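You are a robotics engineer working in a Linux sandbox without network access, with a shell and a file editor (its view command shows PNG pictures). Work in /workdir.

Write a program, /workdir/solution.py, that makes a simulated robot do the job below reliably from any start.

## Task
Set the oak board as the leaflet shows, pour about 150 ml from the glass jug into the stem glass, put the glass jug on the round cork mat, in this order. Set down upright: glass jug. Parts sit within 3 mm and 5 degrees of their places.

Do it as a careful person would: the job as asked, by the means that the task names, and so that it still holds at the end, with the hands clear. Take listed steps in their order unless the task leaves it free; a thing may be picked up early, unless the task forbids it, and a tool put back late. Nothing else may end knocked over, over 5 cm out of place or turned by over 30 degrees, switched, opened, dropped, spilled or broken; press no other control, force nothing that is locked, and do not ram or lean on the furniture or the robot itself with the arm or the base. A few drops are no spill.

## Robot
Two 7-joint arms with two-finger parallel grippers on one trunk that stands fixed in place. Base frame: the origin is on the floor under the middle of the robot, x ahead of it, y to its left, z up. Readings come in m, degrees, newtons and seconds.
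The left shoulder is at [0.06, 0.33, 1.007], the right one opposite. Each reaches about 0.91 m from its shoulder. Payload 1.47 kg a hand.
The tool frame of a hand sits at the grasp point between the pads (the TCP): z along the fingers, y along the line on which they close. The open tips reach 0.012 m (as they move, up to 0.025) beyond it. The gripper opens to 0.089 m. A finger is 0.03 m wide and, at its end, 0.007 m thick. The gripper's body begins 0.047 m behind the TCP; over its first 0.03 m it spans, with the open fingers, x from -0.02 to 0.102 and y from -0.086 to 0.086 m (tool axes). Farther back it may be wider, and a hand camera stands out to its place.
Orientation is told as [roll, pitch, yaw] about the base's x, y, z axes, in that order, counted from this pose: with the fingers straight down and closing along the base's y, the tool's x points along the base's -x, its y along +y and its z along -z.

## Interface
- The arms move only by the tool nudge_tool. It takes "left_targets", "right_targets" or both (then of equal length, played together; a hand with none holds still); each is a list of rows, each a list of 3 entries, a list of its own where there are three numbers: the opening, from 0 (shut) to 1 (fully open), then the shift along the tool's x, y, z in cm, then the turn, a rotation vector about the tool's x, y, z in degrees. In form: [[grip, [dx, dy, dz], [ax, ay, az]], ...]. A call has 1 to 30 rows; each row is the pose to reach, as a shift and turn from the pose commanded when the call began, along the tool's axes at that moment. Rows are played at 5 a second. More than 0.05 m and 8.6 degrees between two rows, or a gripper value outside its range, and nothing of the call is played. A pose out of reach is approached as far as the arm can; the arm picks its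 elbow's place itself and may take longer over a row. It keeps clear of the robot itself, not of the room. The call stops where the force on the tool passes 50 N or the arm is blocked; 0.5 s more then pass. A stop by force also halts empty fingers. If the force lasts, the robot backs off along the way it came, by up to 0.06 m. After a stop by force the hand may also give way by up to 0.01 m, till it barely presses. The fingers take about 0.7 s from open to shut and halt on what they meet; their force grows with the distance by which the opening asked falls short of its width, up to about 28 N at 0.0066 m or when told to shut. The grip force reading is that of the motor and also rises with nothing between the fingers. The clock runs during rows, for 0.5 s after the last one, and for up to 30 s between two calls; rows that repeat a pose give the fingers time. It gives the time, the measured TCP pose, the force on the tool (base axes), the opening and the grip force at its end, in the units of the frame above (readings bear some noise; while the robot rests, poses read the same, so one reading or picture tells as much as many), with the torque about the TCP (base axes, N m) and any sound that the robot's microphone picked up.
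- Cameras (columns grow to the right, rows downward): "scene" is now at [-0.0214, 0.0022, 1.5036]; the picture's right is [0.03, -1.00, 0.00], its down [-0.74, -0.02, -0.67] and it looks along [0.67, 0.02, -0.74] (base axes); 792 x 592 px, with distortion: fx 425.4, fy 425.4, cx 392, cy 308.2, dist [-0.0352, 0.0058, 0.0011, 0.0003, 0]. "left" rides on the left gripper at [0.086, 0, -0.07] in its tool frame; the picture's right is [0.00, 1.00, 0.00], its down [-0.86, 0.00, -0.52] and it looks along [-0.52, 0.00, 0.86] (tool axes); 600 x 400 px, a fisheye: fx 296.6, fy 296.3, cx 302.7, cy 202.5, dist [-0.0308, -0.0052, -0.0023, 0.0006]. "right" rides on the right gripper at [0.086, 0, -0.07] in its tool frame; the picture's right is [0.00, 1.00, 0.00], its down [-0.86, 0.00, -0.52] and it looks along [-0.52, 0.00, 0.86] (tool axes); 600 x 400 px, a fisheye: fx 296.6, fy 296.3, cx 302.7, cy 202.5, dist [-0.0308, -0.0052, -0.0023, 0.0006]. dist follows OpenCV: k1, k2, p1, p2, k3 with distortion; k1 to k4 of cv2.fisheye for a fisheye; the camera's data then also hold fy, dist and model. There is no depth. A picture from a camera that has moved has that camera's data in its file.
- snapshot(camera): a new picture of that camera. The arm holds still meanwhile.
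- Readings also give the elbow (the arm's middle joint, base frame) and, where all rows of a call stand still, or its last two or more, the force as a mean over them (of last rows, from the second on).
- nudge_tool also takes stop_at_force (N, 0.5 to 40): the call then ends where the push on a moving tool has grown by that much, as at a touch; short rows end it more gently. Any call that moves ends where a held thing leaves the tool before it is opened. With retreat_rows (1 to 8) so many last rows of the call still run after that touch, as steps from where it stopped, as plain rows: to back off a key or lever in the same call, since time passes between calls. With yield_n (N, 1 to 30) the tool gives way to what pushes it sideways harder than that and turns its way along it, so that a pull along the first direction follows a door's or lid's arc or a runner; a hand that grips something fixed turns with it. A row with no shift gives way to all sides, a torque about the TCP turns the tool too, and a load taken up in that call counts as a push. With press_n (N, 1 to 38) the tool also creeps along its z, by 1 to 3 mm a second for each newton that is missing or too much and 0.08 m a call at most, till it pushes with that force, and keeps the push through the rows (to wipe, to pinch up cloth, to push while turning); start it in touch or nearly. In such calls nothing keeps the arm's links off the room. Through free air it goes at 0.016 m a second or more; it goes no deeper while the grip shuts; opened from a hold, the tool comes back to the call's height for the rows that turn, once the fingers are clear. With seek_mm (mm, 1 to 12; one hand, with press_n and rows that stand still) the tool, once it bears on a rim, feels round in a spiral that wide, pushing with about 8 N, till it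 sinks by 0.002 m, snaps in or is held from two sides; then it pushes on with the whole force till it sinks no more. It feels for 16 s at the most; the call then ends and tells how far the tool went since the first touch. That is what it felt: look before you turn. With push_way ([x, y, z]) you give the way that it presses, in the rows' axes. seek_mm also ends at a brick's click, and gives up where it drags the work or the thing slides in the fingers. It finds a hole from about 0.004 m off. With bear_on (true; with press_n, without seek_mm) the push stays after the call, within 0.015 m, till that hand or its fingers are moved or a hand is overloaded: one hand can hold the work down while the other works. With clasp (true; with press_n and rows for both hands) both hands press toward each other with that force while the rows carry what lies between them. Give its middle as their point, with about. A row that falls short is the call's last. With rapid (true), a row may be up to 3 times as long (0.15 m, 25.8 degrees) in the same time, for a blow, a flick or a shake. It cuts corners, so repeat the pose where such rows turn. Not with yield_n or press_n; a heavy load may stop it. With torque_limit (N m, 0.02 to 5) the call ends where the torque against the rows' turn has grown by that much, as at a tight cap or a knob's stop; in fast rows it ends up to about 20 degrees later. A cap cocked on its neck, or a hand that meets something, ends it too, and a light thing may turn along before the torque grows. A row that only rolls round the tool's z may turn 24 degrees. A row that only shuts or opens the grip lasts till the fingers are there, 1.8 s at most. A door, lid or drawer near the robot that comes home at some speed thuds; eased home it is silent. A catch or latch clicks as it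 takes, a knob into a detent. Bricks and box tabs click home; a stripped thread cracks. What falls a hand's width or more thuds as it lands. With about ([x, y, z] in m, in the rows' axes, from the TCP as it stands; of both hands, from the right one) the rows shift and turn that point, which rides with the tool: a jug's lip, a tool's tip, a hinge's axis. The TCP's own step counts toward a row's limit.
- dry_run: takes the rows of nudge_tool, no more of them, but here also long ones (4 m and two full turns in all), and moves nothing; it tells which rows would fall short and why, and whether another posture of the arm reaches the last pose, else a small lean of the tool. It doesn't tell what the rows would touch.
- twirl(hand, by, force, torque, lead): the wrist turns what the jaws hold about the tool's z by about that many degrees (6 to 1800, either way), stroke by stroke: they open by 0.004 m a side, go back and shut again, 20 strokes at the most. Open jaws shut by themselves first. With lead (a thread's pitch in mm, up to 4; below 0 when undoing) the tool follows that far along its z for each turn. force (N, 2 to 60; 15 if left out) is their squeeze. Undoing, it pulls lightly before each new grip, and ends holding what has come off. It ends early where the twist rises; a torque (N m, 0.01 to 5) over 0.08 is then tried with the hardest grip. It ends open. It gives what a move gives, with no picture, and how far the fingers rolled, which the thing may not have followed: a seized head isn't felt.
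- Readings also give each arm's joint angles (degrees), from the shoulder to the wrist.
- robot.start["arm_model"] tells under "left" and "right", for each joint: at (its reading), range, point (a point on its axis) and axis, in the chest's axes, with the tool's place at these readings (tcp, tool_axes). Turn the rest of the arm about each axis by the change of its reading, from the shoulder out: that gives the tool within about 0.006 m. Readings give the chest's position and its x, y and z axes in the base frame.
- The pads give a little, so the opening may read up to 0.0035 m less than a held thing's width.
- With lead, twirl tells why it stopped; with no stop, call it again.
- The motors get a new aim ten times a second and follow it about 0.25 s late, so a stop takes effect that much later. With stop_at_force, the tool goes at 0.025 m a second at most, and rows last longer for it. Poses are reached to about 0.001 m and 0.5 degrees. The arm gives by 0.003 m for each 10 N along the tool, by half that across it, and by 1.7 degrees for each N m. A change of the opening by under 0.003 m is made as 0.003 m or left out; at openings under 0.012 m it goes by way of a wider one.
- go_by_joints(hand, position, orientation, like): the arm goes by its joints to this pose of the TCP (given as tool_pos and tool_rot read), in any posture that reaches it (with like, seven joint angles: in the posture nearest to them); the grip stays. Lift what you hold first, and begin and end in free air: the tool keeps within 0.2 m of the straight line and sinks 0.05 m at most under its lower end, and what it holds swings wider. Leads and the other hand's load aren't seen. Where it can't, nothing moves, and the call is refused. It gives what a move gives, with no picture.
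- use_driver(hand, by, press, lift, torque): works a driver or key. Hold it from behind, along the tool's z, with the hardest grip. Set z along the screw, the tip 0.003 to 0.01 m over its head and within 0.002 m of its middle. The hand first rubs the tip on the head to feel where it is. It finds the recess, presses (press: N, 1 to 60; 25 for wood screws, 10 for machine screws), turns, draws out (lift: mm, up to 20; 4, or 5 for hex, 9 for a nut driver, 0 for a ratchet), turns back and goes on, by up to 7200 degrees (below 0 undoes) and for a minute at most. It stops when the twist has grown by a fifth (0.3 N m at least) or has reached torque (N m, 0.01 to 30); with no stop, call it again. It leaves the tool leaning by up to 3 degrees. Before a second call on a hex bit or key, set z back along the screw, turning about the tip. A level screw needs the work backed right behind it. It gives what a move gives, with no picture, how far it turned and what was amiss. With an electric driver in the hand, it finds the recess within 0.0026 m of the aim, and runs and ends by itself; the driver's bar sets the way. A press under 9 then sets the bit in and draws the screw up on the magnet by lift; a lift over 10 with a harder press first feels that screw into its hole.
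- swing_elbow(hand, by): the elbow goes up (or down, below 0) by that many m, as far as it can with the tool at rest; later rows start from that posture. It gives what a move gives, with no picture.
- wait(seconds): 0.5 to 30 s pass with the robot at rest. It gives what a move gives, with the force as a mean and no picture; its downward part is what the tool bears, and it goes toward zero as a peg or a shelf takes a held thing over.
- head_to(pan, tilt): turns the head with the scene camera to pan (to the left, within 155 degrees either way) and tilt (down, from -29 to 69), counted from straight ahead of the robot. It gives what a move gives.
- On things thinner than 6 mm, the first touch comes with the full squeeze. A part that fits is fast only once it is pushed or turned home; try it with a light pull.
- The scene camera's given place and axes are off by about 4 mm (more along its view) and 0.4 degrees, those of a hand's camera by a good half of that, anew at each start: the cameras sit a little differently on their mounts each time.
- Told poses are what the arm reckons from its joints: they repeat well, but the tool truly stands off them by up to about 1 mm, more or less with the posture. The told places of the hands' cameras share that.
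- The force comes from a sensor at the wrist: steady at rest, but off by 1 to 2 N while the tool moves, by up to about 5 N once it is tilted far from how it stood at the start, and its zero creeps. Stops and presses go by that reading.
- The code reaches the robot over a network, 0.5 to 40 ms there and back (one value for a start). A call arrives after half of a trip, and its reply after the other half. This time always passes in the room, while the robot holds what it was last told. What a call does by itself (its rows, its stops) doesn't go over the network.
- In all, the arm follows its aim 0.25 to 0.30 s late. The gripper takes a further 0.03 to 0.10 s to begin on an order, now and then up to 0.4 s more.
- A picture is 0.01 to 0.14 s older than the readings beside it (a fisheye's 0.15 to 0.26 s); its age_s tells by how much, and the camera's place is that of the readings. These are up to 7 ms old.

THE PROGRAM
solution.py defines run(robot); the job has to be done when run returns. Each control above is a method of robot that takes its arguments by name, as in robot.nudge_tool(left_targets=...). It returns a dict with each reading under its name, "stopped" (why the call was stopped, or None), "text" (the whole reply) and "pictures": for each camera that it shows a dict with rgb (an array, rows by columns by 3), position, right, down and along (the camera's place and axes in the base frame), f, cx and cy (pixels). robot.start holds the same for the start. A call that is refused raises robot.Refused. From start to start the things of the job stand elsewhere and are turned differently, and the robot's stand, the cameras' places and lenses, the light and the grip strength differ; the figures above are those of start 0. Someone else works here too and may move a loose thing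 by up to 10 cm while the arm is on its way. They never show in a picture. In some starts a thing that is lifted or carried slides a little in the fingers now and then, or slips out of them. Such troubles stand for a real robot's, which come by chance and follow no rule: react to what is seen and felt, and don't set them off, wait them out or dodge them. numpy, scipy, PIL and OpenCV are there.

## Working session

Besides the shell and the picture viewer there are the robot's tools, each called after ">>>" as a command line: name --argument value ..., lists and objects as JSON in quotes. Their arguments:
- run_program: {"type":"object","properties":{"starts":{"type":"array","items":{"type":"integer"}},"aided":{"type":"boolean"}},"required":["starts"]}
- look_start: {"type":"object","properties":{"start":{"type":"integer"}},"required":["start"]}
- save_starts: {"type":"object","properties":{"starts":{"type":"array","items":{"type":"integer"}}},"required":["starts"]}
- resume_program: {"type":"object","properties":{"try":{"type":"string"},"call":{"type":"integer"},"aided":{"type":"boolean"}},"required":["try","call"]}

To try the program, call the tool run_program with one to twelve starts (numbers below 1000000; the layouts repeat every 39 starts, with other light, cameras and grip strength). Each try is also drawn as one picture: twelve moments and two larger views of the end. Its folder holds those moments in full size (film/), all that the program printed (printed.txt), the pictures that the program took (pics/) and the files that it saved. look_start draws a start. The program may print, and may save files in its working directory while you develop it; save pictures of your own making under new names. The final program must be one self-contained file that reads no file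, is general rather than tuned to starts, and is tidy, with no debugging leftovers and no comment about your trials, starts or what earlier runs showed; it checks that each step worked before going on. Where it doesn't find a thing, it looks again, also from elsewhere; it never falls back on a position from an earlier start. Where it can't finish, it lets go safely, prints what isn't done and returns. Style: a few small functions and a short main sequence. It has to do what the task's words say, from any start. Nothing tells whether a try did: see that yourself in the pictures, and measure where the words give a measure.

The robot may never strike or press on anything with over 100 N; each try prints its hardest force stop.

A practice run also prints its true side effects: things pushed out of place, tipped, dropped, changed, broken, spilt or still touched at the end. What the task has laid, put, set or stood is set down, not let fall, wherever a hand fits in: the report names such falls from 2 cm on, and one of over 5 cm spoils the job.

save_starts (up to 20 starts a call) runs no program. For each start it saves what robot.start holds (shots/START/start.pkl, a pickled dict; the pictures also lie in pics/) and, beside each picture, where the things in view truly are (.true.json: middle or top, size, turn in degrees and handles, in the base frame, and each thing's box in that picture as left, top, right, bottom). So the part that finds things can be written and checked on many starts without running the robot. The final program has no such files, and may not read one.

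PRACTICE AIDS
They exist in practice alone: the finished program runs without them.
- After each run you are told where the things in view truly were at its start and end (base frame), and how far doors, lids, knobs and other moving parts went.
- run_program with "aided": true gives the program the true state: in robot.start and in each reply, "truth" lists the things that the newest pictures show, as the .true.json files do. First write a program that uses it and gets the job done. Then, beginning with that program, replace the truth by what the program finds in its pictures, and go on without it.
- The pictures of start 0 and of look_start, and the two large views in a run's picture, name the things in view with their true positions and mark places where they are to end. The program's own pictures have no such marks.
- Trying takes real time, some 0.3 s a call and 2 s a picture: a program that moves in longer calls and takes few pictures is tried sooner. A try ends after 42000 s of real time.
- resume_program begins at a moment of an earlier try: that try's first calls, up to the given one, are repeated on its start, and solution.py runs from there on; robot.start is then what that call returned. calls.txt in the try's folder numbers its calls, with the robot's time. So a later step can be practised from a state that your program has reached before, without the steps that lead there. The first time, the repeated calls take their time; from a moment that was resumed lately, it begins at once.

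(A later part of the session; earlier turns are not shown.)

```bash
cd /workdir && cat src/10_geometry.py src/20_vision.py src/22_shapes.py
```

```text
"""Set the smoothie board as its leaflet shows, pour 150 ml, put the jug on the cork mat.

Lengths are in metres. A pose is a 4 x 4 matrix in the base frame; most helpers take stacks of them.
"""
from collections import namedtuple

import cv2
import numpy as np
from numpy.linalg import inv, norm
from scipy.optimize import least_squares
from scipy.spatial import cKDTree
from scipy.spatial.transform import Rotation


class Trouble(Exception):
    """A step did not work; the message tells what was seen or felt."""


# ---------------------------------------------------------------- geometry

def pose(rotvec=(0, 0, 0), place=(0, 0, 0)):
    rotvec, place = np.broadcast_arrays(np.asarray(rotvec, float), np.asarray(place, float))
    out = np.zeros(place.shape[:-1] + (4, 4))
    out[..., :3, :3] = Rotation.from_rotvec(rotvec.reshape(-1, 3).copy()).as_matrix().reshape(place.shape + (3,))
    out[..., :3, 3], out[..., 3, 3] = place, 1
    return out


def shift(x=0.0, y=0.0, z=0.0):
    return pose(place=np.stack(np.broadcast_arrays(x, y, z), -1))


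def turn(axis, degrees):
    return pose(np.radians(degrees)[..., None] * np.eye(3)["xyz".index(axis)])


def rotvec_of(poses):
    return Rotation.from_matrix(poses[..., :3, :3].reshape(-1, 3, 3)).as_rotvec().reshape(poses.shape[:-2] + (3,))


def carry(poses, points):
    """Points given in the frames of poses, told in the outer frame."""
    return points @ np.swapaxes(poses[..., :3, :3], -1, -2) + poses[..., None, :3, 3]


def unit(v):
    return v / (norm(v, axis=-1, keepdims=True) + 1e-12)


def grid(*ranges):
    return [g.ravel() for g in np.meshgrid(*ranges, indexing="ij")]


def apart(a, b):
    """Distance and angle (degrees) between poses."""
    return norm(a[..., :3, 3] - b[..., :3, 3], axis=-1), np.degrees(norm(rotvec_of(inv(a) @ b), axis=-1))


def tilt_of(poses):
    return np.degrees(np.arccos(np.clip(poses[..., 2, 2], -1, 1)))


def upright(placed):
    """The pose, set straight by the least turn."""
    return pose(np.radians(tilt_of(placed)) * unit(np.cross(placed[:3, 2], (0, 0, 1))), placed[:3, 3]) @ pose(rotvec_of(placed))


def steps(corners, length=0.02, angle=6.0):
    """Poses along straight legs through the corners, without the first corner."""
    out = []
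    for a, b in zip(corners, corners[1:]):
        far, wide = apart(a, b)
        count = int(max(np.max(far) / length, np.max(wide) / angle)) + 1
        twist, way = rotvec_of(inv(a) @ b), b[..., :3, 3] - a[..., :3, 3]
        out += [pose(place=way * t) @ a @ pose(twist * t) for t in np.arange(1, count + 1) / count]
    return np.array(out)


def hand_turn(heading, pitch, flip=0):
    """Fingers toward the heading and pitched down; the camera is on top, or below with flip 180."""
    return turn("z", heading) @ turn("y", np.add(pitch, 90)) @ turn("z", np.add(flip, 180))


Solid = namedtuple("Solid", "pose half")


def distance(solid, points):
    """Signed distance to a box (three half sizes), a cylinder (radius, half height) or a ball (radius)."""
    local = (points - solid.pose[:3, 3]) @ solid.pose[:3, :3]
    folded = 4 - len(solid.half)
    local = np.concatenate([norm(local[..., :folded], axis=-1, keepdims=True), local[..., folded:]], -1)
    out = np.abs(local) - solid.half
    return norm(np.maximum(out, 0), axis=-1) + np.minimum(out.max(-1), 0)


def clearance(solids, balls, enough=0.05):
    """Least gap between the solids and each set of balls (x, y, z, radius), counted up to enough."""
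    flat = balls.reshape(-1, 4)
    gap = np.full(len(flat), enough)
    for solid in solids:
        offset = flat[:, :3] - solid.pose[:3, 3]
        near = np.einsum("ij,ij->i", offset, offset) < (norm(solid.half) + flat[:, 3] + enough) ** 2
        gap[near] = np.minimum(gap[near], distance(solid, flat[near, :3]) - flat[near, 3])
    return gap.reshape(balls.shape[:-1]).min(-1)


def carry_balls(poses, balls):
    centres = carry(poses, balls[:, :3])
    return np.concatenate([centres, np.broadcast_to(balls[:, 3:], centres.shape[:-1] + (1,))], -1)


# ---------------------------------------------------------------- seeing

NARROW, WIDE = (5, 3, 2, 1.2, 1.2), (10, 7, 5, 3, 2, 1.2, 1.2)  # pixels searched round an outline, round by round


class View:
    """A picture with its camera, and a mask of where it is free of the robot's own parts."""

    def __init__(self, picture):
        axes = np.column_stack([picture["right"], picture["down"], picture["along"]])
        self.pose = pose(Rotation.from_matrix(axes).as_rotvec(), picture["position"])
        self.focal, self.centre = np.array([picture["f"], picture["fy"]]), np.array([picture["cx"], picture["cy"]])
        self.bend, self.fisheye = picture["dist"], picture["model"] == "fisheye"
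        self.rgb = cv2.GaussianBlur(picture["rgb"].astype(np.float32), (0, 0), 0.6)
        self.soft = np.log(cv2.GaussianBlur(self.rgb, (0, 0), 1.2) + 20)
        self.free = cv2.erode(np.float32(cv2.blur(self.rgb, (5, 5)).max(-1) > 6), np.ones((9, 9)))
        self.free[-32:] = 0

    def pixels(self, local):
        """Pixels of points given in the camera's frame."""
        x, y, z = np.moveaxis(local, -1, 0)
        k = self.bend
        if self.fisheye:
            radius = np.hypot(x, y) + 1e-12
            angle = np.minimum(np.arctan2(radius, z), 1.5)
            scale = angle * np.polyval([k[3], k[2], k[1], k[0], 1], angle ** 2) / radius
            return np.stack([x * scale, y * scale], -1) * self.focal + self.centre
        x, y = x / np.maximum(z, 0.02), y / np.maximum(z, 0.02)
        square = x * x + y * y
        scale = np.polyval([k[4], k[1], k[0], 1], square) + 2 * k[2] * y + 2 * k[3] * x
        return np.stack([x * scale + k[3] * square, y * scale + k[2] * square], -1) * self.focal + self.centre

    def project(self, points):
        return self.pixels((points - self.pose[:3, 3]) @ self.pose[:3, :3])

    def hide(self, balls):
        """Mask the hull of the balls."""
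        around = unit(np.column_stack(grid(*[(-1, 0, 1)] * 3)))
        local = carry(inv(self.pose), (balls[:, None, :3] + (balls[:, None, 3:] + 0.001) * around).reshape(-1, 3))
        if local[:, 2].min() > 0.02 and (self.fisheye or unit(local)[:, 2].min() > 0.4):
            cv2.fillConvexPoly(self.free, cv2.convexHull(np.int32(self.pixels(local))), 0)


def sample(image, pixels):
    flat = pixels.reshape(-1, 2).astype(np.float32)
    padded = np.resize(flat, (len(flat) // 1024 + 1, 1024, 2))
    values = cv2.remap(image, padded, None, cv2.INTER_LINEAR).reshape((-1,) + image.shape[2:])
    return values[:len(flat)].reshape(pixels.shape[:-1] + image.shape[2:])


def edge_strength(view, pixels, normals, contrasts, offsets):
    """How strong an edge of the expected contrast (zero: any) is at offsets along each normal."""
    along = normals[..., ::-1] * (1, -1)
    spots = pixels[..., None, :] + offsets[:, None] * normals[..., None, :]
    inner, outer = (sum(sample(view.rgb, spots + (side * normals + t * along)[..., None, :]) for t in (-1.2, 0, 1.2))
                    for side in (-0.8, 0.8))
    step = 2 * (inner - outer) / (inner + outer + 120)
    signed = np.maximum(0, np.sum(step * unit(contrasts)[..., None, :], -1))
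    sharp = np.where(contrasts.any(-1)[..., None], signed, norm(step, axis=-1))
    return sharp * (inner + outer + 120).mean(-1) / (inner + outer + 120).mean((-1, -2))[..., None]


def trace(view, shape, placed):
    """A shape's outline, placed in the camera's frame: points, pixels, outward normals and contrasts."""
    points, tangents, contrasts = shape.outline(inv(placed)[:3, 3])
    pixels = view.pixels(carry(placed, points))
    normals = unit(view.pixels(carry(placed, points + 1e-4 * tangents)) - pixels)[:, ::-1] * (-1, 1)
    seen = sample(view.free, pixels) > 0.99
    return points[seen], pixels[seen], normals[seen], contrasts[seen]


def align(sights, place, spread, spans=NARROW):
    """Fit parameters so that shapes lie on the edges in their views.

    sights are pairs of a view and a shape, place(x, view, shape) gives a shape's pose in the camera's
    frame, spread tells how far each parameter may be off. Gives x and the share of outline that was found.
    """
    spread = np.asarray(spread, float)
    x, share = np.zeros(len(spread)), 0.0
    for span in spans:
        offsets = np.arange(-2 * span, 2 * span + 0.01, 0.1 if span < 2 else 0.5)
        rows, misses, weights = [], [], []
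        for view, shape in sights:
            points, pixels, normals, contrasts = trace(view, shape, place(x * spread, view, shape))
            strength = edge_strength(view, pixels, normals, contrasts, offsets)
            peak = (strength >= np.roll(strength, 1, 1)) & (strength > np.roll(strength, -1, 1))
            peak[:, [0, -1]] = False
            worth = peak * strength ** 2 / (strength ** 2 + shape.faint ** 2)
            best = np.argmax(worth * strength ** 0.5 * np.exp(-0.5 * (offsets / span) ** 2), 1)
            moved = np.array([place((x + 0.01 * e) * spread, view, shape) for e in np.eye(len(x))])
            rows.append(100 * np.sum((view.pixels(carry(moved, points)) - pixels) * normals, -1).T)
            misses.append(offsets[best])
            weights.append(worth[np.arange(len(best)), best])
        rows, misses, weights = map(np.concatenate, (rows, misses, weights))
        step = np.zeros(len(x))
        for slack in (span, span / 2, span / 3, span / 3):
            trust = weights / (1 + ((misses - rows @ step) / slack) ** 2) ** 2
            step = np.linalg.solve(rows.T * trust @ rows + np.eye(len(x)), rows.T * trust @ misses - x)
        x = x + step
        share = np.sum(weights * (np.abs(misses - rows @ step) < 0.9)) / (len(weights) + 5)
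    return x * spread, share


def nudge_of(x):
    """The small motion with shift x[:3] and turn x[3:] (degrees)."""
    return pose(np.radians(x[..., 3:6]), x[..., :3])


def likeness(shape, views, poses, count=None):
    """For each pose, how well the colours inside the shape stand out from those beside it (at most 1)."""
    inside, outside, contrasts = (part[:count] for part in shape.probes)
    total, seen = 0.0, 0.5
    for view in views:
        faced = shape.facing(poses, view.pose[:3, 3])
        a, b = (view.project(carry(faced, points)) for points in (inside, outside))
        free = sample(view.free, a) * sample(view.free, b) > 0.99
        step = np.sum((sample(view.soft, a) - sample(view.soft, b)) * contrasts, -1)
        total, seen = total + np.mean(free * np.clip(step, -1, 1), -1), seen + free.mean(-1)
    return total / seen


def sharpness(shape, views, placed):
    """How much edge lies right under the outline of a shape."""
    strength = np.concatenate([edge_strength(view, *trace(view, shape, inv(view.pose) @ placed)[1:], np.zeros(1)) for view in views])
    return np.sum(strength / (strength + shape.faint)) / (len(strength) + 5)


# ---------------------------------------------------------------- shapes
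# A contrast weighs the step in log red, green and blue from beside a thing to inside it; a clear step makes 1.

ANY, DARKER, PALER, GREYER = (0, 0, 0), (-0.9, -0.9, -0.9), (0, 0.5, 3), (-3, 0, 2)
REDDER, GREENER, WARMER, GLASSY = np.array([2.2, -2.2, 0]), (-3.5, 3.5, 0), (7, 0, -7), (-10, 0, 14)


def circle(radius, z=0.0, centre=(0, 0)):
    """Points and tangents of a level circle, counter-clockwise as seen from above."""
    a = np.linspace(0, 2 * np.pi, int(1500 * radius) + 8, endpoint=False)
    return (np.column_stack([centre[0] + radius * np.cos(a), centre[1] + radius * np.sin(a), z + 0 * a]),
            np.column_stack([-np.sin(a), np.cos(a), 0 * a]))


def line(a, b, count=8):
    t = (np.arange(count)[:, None] + 0.5) / count
    return a + t * np.subtract(b, a), np.tile(unit(np.subtract(b, a)), (count, 1))


def polyline(corners, step):
    return [np.vstack(part) for part in zip(*(line(a, b, int(norm(b - a) / step)) for a, b in zip(corners, corners[1:])))]


def oblong(frame, width, depth):
    corners = np.array([(-1, 1, 0), (-1, -1, 0), (1, -1, 0), (1, 1, 0), (-1, 1, 0)]) * (width / 2, depth / 2, 0)
    return polyline(carry(frame, corners), (width + depth) / 48)


def mixed(parts, count):
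    """So many rows of the parts, in an order that is well spread from the first row on."""
    rows = np.int32((0.3 + 0.618 * np.arange(count)) % 1 * len(parts[0]))
    return [part[rows] for part in parts]


class Drawing:
    """A shape whose outline is the same from everywhere: strokes of (points, tangents, contrast)."""

    def __init__(self, strokes, faint=0.08):
        self.faint = faint
        self.parts = [np.concatenate([np.broadcast_to(s[i], s[0].shape) for s in strokes]) for i in range(3)]
        points, tangents, contrasts = mixed(self.parts, 80)
        beside = 0.007 * unit(np.cross(tangents, (0, 0, 1)))
        self.probes = points - beside, points + beside, contrasts

    def facing(self, poses, eye):
        return poses

    def outline(self, eye):
        return self.parts


OPEN, LINE, CAP, RIM = range(4)


class Lathe:
    """A shape turned about z, from bands of (profile as (z, radius) in mm, contrast, lower end, upper end).
    An end is OPEN (not seen), a LINE on the near side, a solid CAP, or a glass RIM that is seen all round."""

    def __init__(self, bands, faint=0.08, step=0.002):
        self.faint, sides, rings = faint, [], []
        for profile, contrast, *ends in bands:
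            z, radius = np.transpose(profile) / 1000
            for i, way, end in zip((0, -1), (-1, 1), ends):
                points, tangents = circle(radius[i], z[i])
                rings.append(np.column_stack([points, tangents, np.tile([way, end, *contrast], (len(points), 1))]))
            run = np.r_[0, np.cumsum(np.hypot(np.diff(z), np.diff(radius)))]
            at = np.arange(0.001, run[-1], step) + [[0], [-0.001], [0.001]]
            z, radius = np.interp(at, run, z), np.interp(at, run, radius)
            slope = (radius[2] - radius[1]) / (z[2] - z[1])
            sides.append(np.column_stack([z[0], radius[0], slope, np.tile(contrast, (len(slope), 1))]))
        self.sides, self.rings = np.vstack(sides), np.vstack(rings)
        rows = np.repeat(mixed([self.sides[self.sides[:, 3:].any(1)]], 34)[0], 2, 0)
        z, radius, a = rows[:, 0], rows[:, 1], np.radians(np.resize([70, -70, 25, -25], len(rows)))
        inner, outer = 0.92 * radius - 0.002, np.sign(a) * (radius + 0.007)
        self.probes = np.column_stack([inner * np.cos(a), inner * np.sin(a), z]), np.column_stack([0 * z, outer, z]), rows[:, 3:]

    def facing(self, poses, eye):
        """The poses, spun so that their x points toward the eye."""
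        toward = np.einsum("...ij,...i->...j", poses[..., :3, :2], eye - poses[..., :3, 3])
        return poses @ turn("z", np.degrees(np.arctan2(toward[..., 1], toward[..., 0])))

    def outline(self, eye):
        z, radius, slope = self.sides[:, :3].T
        cosine = (radius + slope * (eye[2] - z)) / (np.hypot(*eye[:2]) + 1e-9)
        shown = np.abs(cosine) < 1
        strokes = []
        for side in (1, -1):
            a = np.arctan2(eye[1], eye[0]) + side * np.arccos(cosine[shown])
            points = np.column_stack([radius[shown] * np.cos(a), radius[shown] * np.sin(a), z[shown]])
            outward = np.column_stack([np.cos(a), np.sin(a), -slope[shown]])
            strokes.append((points, unit(np.cross(eye - points, outward)), self.sides[shown, 3:]))
        points, tangents, (way, end) = self.rings[:, :3], self.rings[:, 3:6], self.rings[:, 6:8].T
        sight = unit(eye - points)
        near, bare = np.sum(sight[:, :2] * unit(points[:, :2]), 1), (end == CAP) & (way * sight[:, 2] > 0)
        contrasts = self.rings[:, 8:] * np.where((end == RIM) | bare & (near > 0), 0, -way * np.sign(near))[:, None]
        shown = (end == RIM) | bare | (end != OPEN) & (near > 0.1)
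        strokes.append((points[shown], tangents[shown], contrasts[shown]))
        return [np.concatenate(part) for part in zip(*strokes)]


class Lump(Lathe):
    """A convex turned shape of one colour: only its silhouette shows."""

    def outline(self, eye):
        sight = unit(eye - (0, 0, self.sides[:, 0].mean()))
        outward = unit(circle(0.04)[0]) @ np.linalg.svd(sight[None])[2][[1, 2, 0]]
        z, radius = self.sides[np.argmax(self.sides[:, :2] @ [outward[:, 2], norm(outward[:, :2], axis=1)], 0), :2].T
        points = np.column_stack([radius[:, None] * unit(outward[:, :2]), z])
        return points, np.cross(sight, outward), np.tile(self.sides[0, 3:], (len(z), 1))
```

```bash
cd /workdir && cat src/30_arm.py src/35_motion.py
```

```text
# ---------------------------------------------------------------- the arms

FULL_OPENING = 0.089
ROOM = 0.025
LENS = shift(0.086, 0, -0.07) @ turn("y", -31.13) @ turn("z", 90)
EASY_JOINTS = np.radians([[-70, 110], [-60, 95], [-50, 50], [25, 160], [-130, 130], [-80, 165], [0, 0]])
TRUNK = [Solid(shift(-0.1, 0, 1.1), (0.09, 0.5)), Solid(shift(-0.04, 0, 1.5), (0.1, 0.08)),
         Solid(shift(0.06, 0.33, 0.9), (0.085, 0.18)), Solid(shift(0.06, -0.33, 0.9), (0.085, 0.18))]


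def tip_reach(opening):
    """How far the fingertips stand beyond the TCP; they swing on links 55 mm long."""
    return np.sqrt(0.055 ** 2 - (opening / 2 - 0.009) ** 2) - 0.03


def hand_balls(opening):
    """Balls that fill the fingers, their links, the body, the camera and the flange, in the tool frame."""
    y, z = opening / 2, tip_reach(opening)
    half = [(x, y + r, z - back, r) for back, r in ((0.003, 0.0035), (0.014, 0.0055), (0.025, 0.006), (0.036, 0.006))
            for x in (r - 0.016, 0, 0.016 - r)]
    half += [(0, y + 0.016, z - 0.052, 0.017), (0, 0.8 * y + 0.037, z - 0.072, 0.017), (0, y / 2 + 0.045, -0.08, 0.016),
             (0, 0.028, -0.069, 0.026), (0, 0.025, -0.1, 0.032)]
    middle = [(0, 0, -0.069, 0.026), (0.09, 0, -0.086, 0.026), (0.055, 0, -0.105, 0.016), (-0.04, 0, -0.098, 0.028),
              (0, 0, -0.14, 0.05), (0, 0, -0.2, 0.05), (0, 0, -0.25, 0.055)]
    return np.vstack([half, np.multiply(half, (1, -1, 1, 1)), middle])


class Chain:
    """Kinematics of one arm, for stacks of joint angles (radians)."""

    def __init__(self, start, side):
        model = start["arm_model"][side]
        self.chest = pose(Rotation.from_matrix(np.transpose(start["chest axes"])).as_rotvec(), start["chest position"])
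        self.zero, self.limits = np.radians(model["at"]), np.radians(model["range"])
        self.points, self.axes = np.array(model["point"]), unit(np.array(model["axis"]))
        self.tool = pose(Rotation.from_matrix(np.transpose(model["tool_axes"])).as_rotvec(), model["tcp"])
        self.samples = np.random.default_rng(0).uniform(*EASY_JOINTS.T, (40000, 7))
        self.index = cKDTree(self.key(self.forward(self.samples)[0]))

    @staticmethod
    def key(tools):
        return np.concatenate([tools[..., :3, 3] - 0.25 * tools[..., :3, 2], 0.2 * tools[..., :3, 2]], -1)

    def forward(self, q):
        """The tool's pose, and each joint's point and axis."""
        rot, origin = np.broadcast_to(self.chest[:3, :3], q.shape[:-1] + (3, 3)), self.chest[:3, 3]
        points, axes = [], []
        for j, (point, axis) in enumerate(zip(self.points, self.axes)):
            points.append(rot @ point + origin)
            axes.append(rot @ axis)
            angle, cross = (q[..., j] - self.zero[j])[..., None, None], np.cross(np.eye(3), axis)
            rot = rot @ (np.eye(3) + np.sin(angle) * cross + (1 - np.cos(angle)) * (cross @ cross))
            origin = points[-1] - rot @ point
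        frame = pose(place=origin)
        frame[..., :3, :3] = rot
        return frame @ self.tool, np.stack(points, -2), np.stack(axes, -2)

    def solve(self, q, goals, rounds=2):
        """The least change of q that reaches the goals, as the controller picks it, and whether it does."""
        for left in range(rounds, -1, -1):
            tools, points, axes = self.forward(q)
            miss = np.concatenate([goals[..., :3, 3] - tools[..., :3, 3], 0.3 * rotvec_of(goals @ inv(tools))], -1)
            if not left:
                return q, norm(miss, axis=-1) < 0.001
            rows = np.concatenate([np.cross(axes, tools[..., None, :3, 3] - points), 0.3 * axes], -1)
            step = (rows @ np.linalg.solve(np.swapaxes(rows, -1, -2) @ rows + 2e-5 * np.eye(6), miss[..., None]))[..., 0]
            q = q + step / np.maximum(1, np.abs(step).max(-1, keepdims=True) / 0.5)

    def postures(self, goals, count=10):
        """Several postures for each goal, and which of them reach it."""
        q = self.samples[self.index.query(self.key(goals), count)[1]]
        tools, _, axes = self.forward(q)
        goals = goals[..., None, :, :]
        q[..., 6] = np.sum(rotvec_of(goals @ inv(tools)) * axes[..., 6, :], -1)
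        q, reached = self.solve(q, goals, 7)
        return (q + np.pi) % (2 * np.pi) - np.pi, reached

    def follow(self, q, path):
        """The postures along a path of tool poses, and whether all of it is reached without a lurch."""
        trail, good = [q], True
        for goal in path:
            q, reached = self.solve(q, goal)
            good = good & reached & (np.abs(q - trail[-1]).max(-1) < 0.35)
            trail.append(q)
        return np.array(trail), good

    def strain(self, q):
        """How awkward a posture is: near a joint's end, stretched, or with the elbow swung far over."""
        room = np.degrees(np.minimum(q - self.limits[:, 0], self.limits[:, 1] - q).min(-1))
        room = np.minimum(room, np.degrees(q[..., 3]) - 24)
        return np.where(room < 4, np.inf, (np.maximum(0, 25 - room) / 18) ** 2 + 0.2 * q[..., 2] ** 2 + 0.05 * q[..., 4] ** 2)

    def balls(self, q):
        """Balls that fill the upper arm (the first two), the forearm and the wrist."""
        _, points, axes = self.forward(q)
        shoulder, elbow, wrist = points[..., 1, :], points[..., 3, :], points[..., 5, :]
        bend = wrist + axes[..., 4, :] * 0.7 * np.sum((elbow - wrist) * axes[..., 4, :], -1, keepdims=True)
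        centres = [(shoulder + points[..., 2, :]) / 2, elbow, bend, (2 * bend + wrist) / 3, (bend + 2 * wrist) / 3, wrist]
        radii = np.broadcast_to([[0.09], [0.095], [0.07], [0.06], [0.075], [0.075]], q.shape[:-1] + (6, 1))
        return np.concatenate([np.stack(centres, -2), radii], -1)



def finger_outline():
    """Edges of the open fingers that stand against the background in the hand's own picture."""
    edges = np.array([[(15, 50.9, 10.5), (15, 47.4, 10.5)], [(11, 44.4, 10.35), (-11, 44.4, 10.35)],
                      [(-15, 44.75, 8), (-15, 44.75, -22)], [(15, 52.1, 0), (15, 52.1, 10)],
                      [(15, 53.05, -22), (15, 53.05, -7)]])
    return Drawing([(*line(a / 1000, b / 1000, int(norm(b - a))), DARKER)
                    for a, b in [*edges, *edges[:, ::-1] * (1, -1, 1)]], faint=0.2)


class Arm:
    """One arm with its gripper and its camera."""

    def __init__(self, robot, side):
        self.robot, self.side, self.chain = robot, side, Chain(robot.start, side)
        self.outward, self.dice = 1 if side == "left" else -1, np.random.default_rng(0)
        self.opening, self.held, self.hold = FULL_OPENING, None, None
        self.read(robot.start)
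        sight = View(robot.start["pictures"][side]), finger_outline()
        error, _ = align([sight], lambda x, *_: inv(LENS @ nudge_of(x)), [0.002] * 3 + [0.2] * 3, WIDE)
        self.lens = LENS @ nudge_of(error)

    def read(self, reply):
        turned = Rotation.from_euler("xyz", reply[f"{self.side}_tool_rot"], degrees=True)
        self.tool = pose(turned.as_rotvec(), reply[f"{self.side}_tool_pos"]) @ turn("y", 180)
        self.q, self.width = np.radians(reply[f"{self.side}_joint angles"]), reply[f"{self.side}_width"]
        self.squeeze, stopped = reply[f"{self.side}_finger_force"], reply.get("stopped")
        if self.held and ("left the tool" in (stopped or "") or self.width < 0.003):
            lost, self.held = self.held, None
            lost.pose = self.tool @ self.hold
            raise Trouble(f"the {lost.name} slipped out of the hand")
        return stopped

    def wait(self, seconds=0.5):
        self.read(self.robot.wait(seconds=seconds))

    def play(self, path, **options):
        """Run through the poses, five a second. Tells why it stopped, if it did."""
        for first in range(0, len(path), 30):
            rows = [[min(self.opening / FULL_OPENING, 1), list(100 * step[:3, 3]), list(np.degrees(rotvec_of(step)))]
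                    for step in inv(self.tool) @ path[first:first + 30]]
            stopped = self.read(self.robot.nudge_tool(**{f"{self.side}_targets": rows}, **options))
            if stopped or apart(self.tool, path[:first + 30][-1])[0] > 0.008:
                return stopped or "out of reach"

    def move(self, *corners, length=0.02, angle=6.0, **options):
        """Go in straight legs through free air and come to rest."""
        stopped = self.play([*steps([self.tool, *corners], length, angle), corners[-1], corners[-1]], **options)
        far, wide = apart(self.tool, corners[-1])
        if stopped or far > 0.005 or wide > 3:
            raise Trouble(f"the {self.side} hand fell {1000 * far:.0f} mm and {wide:.0f} degrees short ({stopped})")

    def grip(self, opening):
        self.opening = opening
        self.play([self.tool] * 3)

    def close_on(self, thing, width):
        """Grip a thing; a soft one step by step, until the fingers just feel it."""
        for opening in thing.squeezes:
            self.grip(opening)
            if self.squeeze > 0.8 and abs(self.width - width) < 0.002 + width / 10:
                self.held, self.hold = thing, inv(self.tool) @ thing.pose
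                return
            self.grip(width + 0.006)
        raise Trouble(f"the fingers did not find the {thing.name}")

    def steer(self, foot, **options):
        """Shift the held thing so that its foot comes to that point, slowly."""
        goal = pose(place=foot - (self.tool @ self.hold)[:3, 3]) @ self.tool
        stopped = self.play(steps([self.tool, goal], 0.0015), **options)
        self.wait()
        return stopped

    def check_hold(self):
        """See how the thing sits in the fingers: it may have slid or turned between the pads. Gives the view."""
        view, thing, fits = self.look(), self.held, []
        slid = nudge_of(self.dice.normal(0, (0.008, 0, 0.008, 0, 10, 0), (500, 6))) @ self.hold
        for guess in (self.hold, *slid[np.argsort(-likeness(thing.shape, [view], self.tool @ slid))[:8]]):
            x, share = align([(view, thing.shape)], lambda x, *_: inv(self.lens) @ nudge_of(x) @ guess,
                             (0.001, 0.001, 0.001, 0.5, 1.5, 0.5), WIDE)
            fits.append((share + 0.08 * (guess is self.hold), nudge_of(x) @ guess))
        share, hold = max(fits, key=lambda fit: fit[0])
        if share > 0.25:
            self.hold = hold
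        elif self.squeeze < 0.5:
            self.held = None
            raise Trouble(f"the {thing.name} is not in the hand")
        view.hide(carry_balls(self.tool, self.load()))
        return view

    def load(self):
        return carry_balls(self.hold, self.held.balls()) if self.held else np.zeros((0, 4))

    def balls(self, q, hand=None):
        hand = np.vstack([hand_balls(self.width), self.load()]) if hand is None else hand
        return np.concatenate([self.chain.balls(q), carry_balls(self.chain.forward(q)[0], hand)], -2)

    def solids(self):
        rough = np.vstack([(0, 0, -0.04, 0.09), (0.07, 0, -0.09, 0.05), hand_balls(0)[-3:], self.load()])
        return [Solid(pose(place=ball[:3]), ball[3:]) for ball in self.balls(self.q, rough)]

    def gap(self, q, solids, hand=None):
        balls = self.balls(q, hand)
        return np.minimum(clearance(solids, balls), clearance(TRUNK, balls[..., 2:, :]))

    def leg_gap(self, a, b, solids):
        """The least gap on joint moves from a to b; negative where the tool strays further than the robot lets it."""
        share = np.linspace(0, 1, 28)[:, None, None]
        trail = a + (b - a) * share
        places = self.chain.forward(trail)[0][..., :3, 3]
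        stray = norm(places - places[0] - (places[-1] - places[0]) * share, axis=-1).max(0)
        sink = places[[0, -1], :, 2].min(0) - places[..., 2].min(0)
        return np.where((stray < 0.18) & (sink < 0.04), self.gap(trail, solids).min(0), -1)

    def route(self, q, solids):
        """Postures that lead to q by joint moves well clear of the solids, or None."""
        margin = min(ROOM, *self.gap(np.array([self.q, q]), solids) - 0.003)
        if self.leg_gap(self.q, q[None], solids)[0] > margin:
            return [q]
        for spread in (0.15, 0.25, 0.35, 0.5, 0.7, 0.7):
            vias = (self.q + q) / 2 + self.dice.normal(0, spread, (100, 7))
            vias = vias[np.isfinite(self.chain.strain(vias))]
            gaps = np.minimum(self.leg_gap(self.q, vias, solids), self.leg_gap(vias, q, solids))
            if np.any(gaps > margin):
                return [vias[np.argmin(np.where(gaps > margin, norm(vias - self.q, axis=1) + norm(vias - q, axis=1), np.inf))], q]

    def swing(self, q, splits=3):
        """One joint move; what the robot refuses as a whole is asked for in halves."""
        goal = self.chain.forward(q)[0]
        angles = Rotation.from_rotvec(rotvec_of(goal @ turn("y", 180))).as_euler("xyz", degrees=True)
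        try:
            stopped = self.read(self.robot.go_by_joints(hand=self.side, position=list(goal[:3, 3]),
                                                        orientation=list(angles), like=list(np.degrees(q))))
        except self.robot.Refused as refusal:
            stopped = self.swing((self.q + q) / 2, splits - 1) or self.swing(q, splits - 1) if splits else refusal
        if stopped:
            raise Trouble(f"the {self.side} arm did not get there ({stopped})")

    def jump(self, q, solids):
        route = self.route(q, solids)
        if route is None:
            raise Trouble(f"no free way for the {self.side} arm")
        for posture in route:
            self.swing(posture)
        self.wait()

    def reach(self, goals, solids, cost=0.0):
        """Go to whichever of the goals comes easiest."""
        q, reached = self.chain.postures(goals, 4)
        cost = np.reshape(cost, (-1, 1)) + self.chain.strain(q) + 0.4 * np.abs(q - self.q).max(-1)
        cost[~reached | (self.gap(q, solids) < ROOM + 0.005)] = np.inf
        for i in np.argsort(cost, None)[:12:3]:
            if np.isfinite(cost.flat[i]) and self.route(q.reshape(-1, 7)[i], solids):
                return self.jump(q.reshape(-1, 7)[i], solids)
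        raise Trouble(f"no free posture for the {self.side} arm")

    def rest(self, solids):
        goals = shift(0.45, 0.5 * self.outward, 1.1) @ hand_turn(np.arange(0, 360, 45), 90)
        if apart(self.tool, goals[0])[0] > 0.02:
            self.reach(goals, solids)

    def mask(self, view):
        balls = np.vstack([carry_balls(self.tool, hand_balls(self.width)), self.chain.balls(self.q)])
        for part in np.split(balls, [12, 14, 17, 29, 31, *range(34, len(balls))]):
            view.hide(part)

    def look(self):
        view = View(self.robot.snapshot(camera=self.side)["pictures"][self.side])
        view.pose = self.tool @ self.lens
        self.mask(view)
        return view

    def peek(self, spot, reach, elevation, solids, earlier=()):
        """A picture of the spot from about that distance and elevation, with little in the way,
        and across the lines of the earlier views."""
        heading, higher, further, roll = grid(np.arange(-120, 121, 15), (0, 12, 24), (1, 1.35), (0, 90, 180, 270))
        cameras = pose(place=spot) @ hand_turn(heading, elevation + higher, roll) @ shift(z=-reach * further)
        sights = cameras[:, :3, 2]
        lines = np.insert(spot - sights[:, None] * np.arange(0.02, 0.2, 0.015)[:, None], 3, 0.02, 2)
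        hidden = clearance([solid for solid in solids if distance(solid, spot) > 0 and solid.pose[2, 3] > TABLE + 0.015], lines) < 0
        alike = sum(np.abs(sights @ unit(spot - view.pose[:3, 3])) ** 3 for view in earlier)
        cost = higher / 20 + 2 * further + 2 * hidden + 4 * alike + self.dice.uniform(0, 0.5, len(sights))
        self.reach(cameras @ turn("x", -6) @ inv(LENS), solids, cost)
        return self.look()
```

```bash
cd /workdir && cat src/38_things.py
```

```text
# ---------------------------------------------------------------- the things of the job

TABLE, BOARD_TOP, HOLE_DEPTH = 0.74, 0.024, 0.014
HOLES = {"sesame jar": (0, 40, 41), "hemp jar": (62, 40, 41), "chia jar": (124, 40, 41), "goji dish": (112, -34, 55),
         "strawberry": (50, -38, 33.5), "scoop": (-4, -38, 13), "glass": (-100, 0, 69.75),
         "red straw": (-44, 56, 8.9), "green straw": (-44, -56, 8.9)}  # x, y and width in mm, as on the leaflet
LEVEL = np.array([1, 1, 0.02, 0.02, 0.02, 1])  # share of the leeway that a thing has as it slides on the table
Grips = namedtuple("Grips", "width tools")


def grips(width, heights, pitches, inset, aside=0.0):
    """Tool poses in a thing's frame: its axis, at those heights, lies inset behind the fingertips."""
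    height, pitch, flip = grid(heights, pitches, (0, 180))
    return Grips(width, shift(z=height) @ hand_turn(0, pitch) @ shift(aside, 0, inset - tip_reach(width)) @ turn("z", flip))


def drum(radius, bottom, top):
    return Solid(shift(z=(bottom + top) / 2), (radius, (top - bottom) / 2))


def slab(width, depth, height):
    return Solid(shift(z=height / 2), (width / 2, depth / 2, height / 2))


class Thing:
    """Something on the table. Its frame is at its foot, with z along its axis.

    rests: the ways it can lie, as (tilt, height of its middle, number of headings to try).
    leeway: how far a guess of its pose may be off (m and degrees). props: where along it small stands hold it up.
    holds: the grips, best kind first. squeezes: the openings to ask for. wobble: the tilt from which it rights itself.
    """
    leeway, props, squeezes, wobble = (0.004, 0.004, 0.004, 6, 6, 6), (), (0,), 5

    def __init__(self, name):
        self.name, self.pose = name, None

    def solids(self):
        return [] if self.pose is None else [Solid(self.pose @ part.pose, part.half) for part in self.body]

    def balls(self):
        radius = max(part.half[0] for part in self.body)
        return np.array([(0, 0, z, 1.1 * radius) for z in np.linspace(0.7 * radius, self.height - 0.7 * radius, 9)])

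    def middle(self, poses):
        return (poses @ shift(z=self.height / 2))[..., :3, 3]

    def nudged(self, poses, x):
        middle = self.middle(poses)
        return pose(place=middle) @ nudge_of(x) @ pose(place=-middle) @ poses

    def fit(self, views, guess, spans=NARROW, loose=1.0):
        """The pose near the guess whose outline lies on the edges, and the share of the outline that does."""
        x, share = align([(view, self.shape) for view in views],
                         lambda x, view, _: inv(view.pose) @ self.nudged(guess, x), np.multiply(self.leeway, loose), spans)
        return self.nudged(guess, x), share

    def score(self, views, poses):
        return likeness(self.shape, views, poses)

    def ways(self):
        """All ways to rest, with the middle over the origin."""
        return np.concatenate([shift(z=middle) @ turn("z", np.arange(count) * 360 / count) @ turn("y", tilt)
                               for tilt, middle, count in self.rests]) @ shift(z=-self.height / 2)

    def search(self, views, spots, hunches=np.zeros((0, 4, 4))):
        """The best fit among the hunches and all ways to rest on the spots."""
        poses = (pose(place=spots)[:, None] @ self.ways()).reshape(-1, 4, 4)
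        for count, keep in ((6, 30000), (18, 5000)):
            poses = poses[np.argsort(-likeness(self.shape, views, poses, count))[:keep]]
        poses = poses[np.argsort(-self.score(views, poses))[:1000]]
        marks = np.hstack([self.middle(poses), 0.02 * poses[:, :3, 2], 0.02 * poses[:, :3, 0]])
        poses = poses[~np.tril(norm(marks - marks[:, None], axis=-1) < 0.02, -1).any(1)][:24]
        dice = np.random.default_rng(0)
        for size in (0.9, 0.7, 0.5, 0.4, 0.3):
            tries = self.nudged(poses, dice.normal(0, self.leeway, (30, 1, 6)) * LEVEL * np.linspace(0, size, 30)[:, None, None])
            poses = tries[likeness(self.shape, views, tries).argmax(0), np.arange(len(poses))]
        return max((self.fit(views, guess) for guess in (*poses, *hunches)),
                   key=lambda fit: self.score(views, fit[0]) * fit[1])

    def study(self, views):
        """Take from close views what a plain fit doesn't tell."""
        if tilt_of(self.pose) < self.wobble:
            self.pose, _ = self.fit(views, upright(self.pose @ shift(z=self.height / 2)) @ shift(z=-self.height / 2),
                                    loose=(1, 1, 1, 0.01, 0.01, 0.01))


class Flat(Thing):
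    leeway = (0.005, 0.005, 0.0005, 0.1, 0.1, 2)


class Board(Flat):
    height, rests, body = BOARD_TOP, [(0, BOARD_TOP / 2, 60)], [slab(0.32, 0.16, BOARD_TOP)]
    rims = [(*circle(width / 2000, BOARD_TOP, (x / 1000, y / 1000)), DARKER) for x, y, width in HOLES.values()]
    shape, holes = Drawing([(*oblong(shift(z=BOARD_TOP), 0.32, 0.16), (3, 0, -6))] * 2 + rims), Drawing(rims)

    def seat(self, part):
        """Where the part ends; its x points to the board's front edge."""
        x, y, _ = np.divide(HOLES[part.name], 1000)
        return self.pose @ shift(x, y, BOARD_TOP - HOLE_DEPTH) @ turn("z", -90)


class GreyMat(Flat):
    height, rests, body = 0.008, [(0, 0.004, 31)], [slab(0.24, 0.26, 0.008)]
    shape = Drawing([(*oblong(shift(z=0.006), 0.24, 0.26), GREYER)])


class CorkMat(Flat):
    height, rests, body = 0.008, [(0, 0.004, 1)], [drum(0.06, 0, 0.008)]
    shape = Drawing([(*circle(0.061, 0.004), WARMER)], faint=0.03)


class Leaflet(Thing):
    leeway, sheet = Flat.leeway, shift(z=0.003) @ turn("x", 60.5) @ shift(y=0.15)
    height, rests, shape = 0, [(0, 0, 60)], Drawing([(*oblong(sheet, 0.42, 0.3), PALER)])
    body = [Solid(sheet, (0.22, 0.16, 0.01)), Solid(shift(0, 0.12, 0.06), (0.21, 0.06, 0.06))]


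class Jar(Thing):
    height, rests, body = 0.0845, [(0, 0.042, 1), (90, 0.02, 18)], [drum(0.02, 0, 0.0845)]
    holds = [grips(0.04, (0.05, 0.062), range(-45, 91, 15), 0.007)]
    labels = {"sesame jar": (PALER, (0.05, 0.2, 0.38)), "hemp jar": (GREENER, (-0.4, -0.03, -0.05)),
              "chia jar": (DARKER, (-0.68, -0.48, -0.16))}  # contrast to the background, log colour over the cork's

    def __init__(self, name):
        super().__init__(name)
        self.shape = Lathe([([(29, 20.2), (57, 20.2)], self.labels[name][0], LINE, LINE),
                            ([(68, 16.6), (84.5, 17.7)], WARMER, LINE, CAP), ([(11, 16.6), (27, 16.6)], ANY, LINE, OPEN)])
        inside, outside, contrasts = self.shape.probes
        own = np.arange(len(inside)) % 6 < 2  # these set the glass against the jar's own cork, whatever lies behind
        outside[own], contrasts[own] = inside[own] * (0.9, 0.9, 0) + (0, 0, 0.078), (-4, 0, 4)
        inside[own, 2] = np.resize([0.05, 0.05, 0.02, 0.02, 0.06, 0.06], own.sum())

    def score(self, views, poses):
        """Nothing counts where the label is more like another jar's."""
        points, tint, seen = self.shape.probes[0], 0.0, 1e-6
        for view in views:
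            pixels = view.project(carry(self.shape.facing(poses, view.pose[:3, 3]), points))
            colours, free = sample(view.soft, pixels), sample(view.free, pixels).mean(-1, keepdims=True) > 0.8
            label, cork = (np.median(colours[..., part, :], -2) for part in (abs(points[:, 2] - 0.043) < 0.014, points[:, 2] > 0.065))
            tint, seen = tint + free * (label - cork), seen + free
        off = (tint / seen)[..., None, :] - [colour for _, colour in self.labels.values()]
        nearest = norm(off - 0.65 * off.mean(-1, keepdims=True), axis=-1).argmin(-1)
        return super().score(views, poses) * (nearest == list(self.labels).index(self.name))


class Dish(Thing):
    height, rests, body = 0.044, [(0, 0.022, 1), (14, 0.023, 6)], [drum(0.027, 0, 0.044)]
    holds = [grips(0.054, (0.031, 0.038), range(45, 91, 15), 0.008)]
    shape = Lathe([([(4, 23.6), (39, 23.6)], 1.5 * REDDER, LINE, OPEN), ([(0, 27), (44, 27)], ANY, CAP, CAP)], 0.05)


class Strawberry(Thing):
    height, rests, body = 0.027, [(0, 0.0135, 1), (45, 0.015, 8), (120, 0.012, 8)], [drum(0.0145, 0, 0.027)]
    leeway, squeezes, wobble = (0.004, 0.004, 0.004, 25, 25, 25), (0.027, 0.026, 0.025, 0.024), 12
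    holds = [grips(0.029, (0.008, 0.01), range(-45, 91, 15), 0.005, 0.008)]
    shape = Lump([([(-0.6, 9.7), (0, 10.5), (2, 12.5), (4, 13.6), (7, 14.2), (12, 13.4), (15.5, 12), (19, 10), (22, 7.7),
                    (25, 4.9), (26.5, 2.6), (27.1, 0.5)], REDDER / 2.2, OPEN, OPEN)], step=0.0005)

    def study(self, views):
        """It is nearly round, so every way that it may lie is fitted."""
        guesses = pose(rotvec_of(self.ways()), (self.pose @ shift(z=0.011))[:3, 3]) @ shift(z=-0.011)
        self.pose = max((self.fit(views, guess)[0] for guess in guesses), key=lambda fit: sharpness(self.shape, views, fit))
        super().study(views)


class Scoop(Thing):
    """The half-open bowl faces along its x."""
    height, rests, body = 0.092, [(95, 0.013, 30)], [drum(0.006, 0, 0.058), drum(0.01, 0.058, 0.092)]
    holds = [grips(0.012, (0.032, 0.036, 0.04), range(15, 66, 10), 0.006, -0.009), grips(0.02, (0.066,), range(30, 91, 15), 0.007)]
    profile, props = [(0, 6), (57, 6), (61, 7.3), (64, 10)], (0.015, 0.05)
    shape = Lathe([(profile + [(79, 10.2), (92, 9)], (1, 1.5, -0.7), CAP, OPEN), (profile, ANY, OPEN, OPEN)])
    arc = carry(turn("z", np.arange(60, 301, 30)), np.array([(0.009, 0, 0.092)]))[:, 0]
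    cut = np.array([(5.2, 8.2, 65), (5.3, 8.8, 79), (4.6, 7.7, 92)]) / 1000
    lip = Drawing([(*polyline(arc, 0.0005), ANY), (*polyline(cut, 0.001), ANY), (*polyline(cut * (1, -1, 1), 0.001), ANY)], 0.15)

    def study(self, views):
        self.pose = max(self.pose @ turn("z", np.arange(0, 360, 1.5)), key=lambda spun: sharpness(self.lip, views, spun))


class Glass(Thing):
    height, rests = 0.17, [(0, 0.085, 1)]
    body = [drum(0.035, 0, 0.004), drum(0.005, 0, 0.072), drum(0.027, 0.072, 0.085), drum(0.0345, 0.085, 0.17)]
    holds = [grips(0.01, (0.042, 0.05), (15, 25, 35), 0.012), grips(0.069, (0.115,), range(15, 76, 15), 0.012)]
    bowl = np.array([(75.6, 14.6), (79, 21), (88, 28.5), (98, 32.4), (110, 34.3), (122, 34.7), (134, 34.4), (146, 33.4), (170, 31.5)])
    shape = Lathe([(bowl, GLASSY, OPEN, OPEN), ([(12, 4.8), (68, 4.8)], GLASSY, OPEN, OPEN),
                   ([(1.3, 34.4), (2, 34.4)], ANY, RIM, OPEN)], 0.02)


class Straw(Thing):
    height, rests, body = 0.19, [(90, 0.01, 25)], [drum(0.004, 0, 0.19)]
    holds = [grips(0.008, (0.05, 0.065, 0.08), range(10, 61, 10), 0.0065, -0.009),
             grips(0.008, (0.1, 0.12, 0.175), range(10, 81, 10), 0.0065, -0.009),
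             grips(0.008, (0.06, 0.09, 0.12), range(10, 61, 10), 0.003, -0.015)]
    leeway, props, wobble = (0.003, 0.003, 0.004, 2, 2, 2), (0.042, 0.148), 0
    squeezes = (0.0072, 0.007, 0.007, 0.0069, 0.0068, 0.0067, 0.0066)

    def __init__(self, name, colour):
        super().__init__(name)
        borders = np.r_[0, (11.4 + 15.2 * np.arange(12)[:, None] + (-2.65, 2.65)).ravel(), 190]
        self.shape = Lathe([([(a, 4), (b, 4)], colour, LINE, LINE) for a, b in borders.reshape(-1, 2)])

    def fit(self, views, guess, spans=NARROW, loose=1.0):
        """The stripes repeat, so with several views a fit is also slid along itself."""
        slid = super().fit(views, guess, spans, loose)[0] @ shift(z=np.arange(-40, 41) / 1000 * (len(views) > 1))
        return super().fit(views, slid[np.argmax(self.score(views, slid))], (2, 1.2, 1.2), loose)


class Jug(Thing):
    """The spout points along its x."""
    height, rests = 0.12, [(0, 0.06, 1)]
    handle = np.array([(-41, 0, 104), (-60, 0, 103), (-67.5, 0, 95), (-68.3, 0, 52), (-65, 0, 42), (-58, 0, 38), (-39, 0, 29.5)]) / 1000
    body = [drum(0.036, 0, 0.12), drum(0.038, 0.1, 0.12), Solid(shift(0.038, 0, 0.112), (0.01,)),
            *(Solid(pose(place=point), (0.0065,)) for point in polyline(handle, 0.006)[0])]
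    holds = [grips(0.072, (0.05, 0.068), (5, 15, 25), 0.012), grips(0.074, (0.09, 0.1), range(45, 91, 15), 0.012)]
    inside = np.array([(5, 31), (120, 34.4)])
    shape = Lathe([([(5, 31), (60, 32.6)], 1.5 * REDDER, LINE, OPEN), ([(85, 36.7), (118, 37.9)], GLASSY, OPEN, OPEN)], 0.03)

    def study(self, views):
        """The handle shows as two thin bright lines."""
        super().study(views)
        spun, shine = self.pose @ turn("z", np.arange(360)), 0.0
        points, tangents = polyline(self.handle, 0.002)
        middles, along = carry(spun, points), carry(pose(rotvec_of(spun)), tangents)
        for view in views:
            aside = np.multiply.outer((1, -1), unit(np.cross(along, middles - view.pose[:3, 3])))
            inner, on, outer = (sample(view.soft, view.project(middles + r * aside)) @ GLASSY for r in (0.0023, 0.0053, 0.0083))
            ridge = np.clip(np.minimum(on - outer, on - inner + 0.1), -0.1, 0.3)
            shine = shine + np.mean(ridge * sample(view.free, view.project(middles)), (0, 2))
        self.pose = spun[np.argmax(shine)]
```

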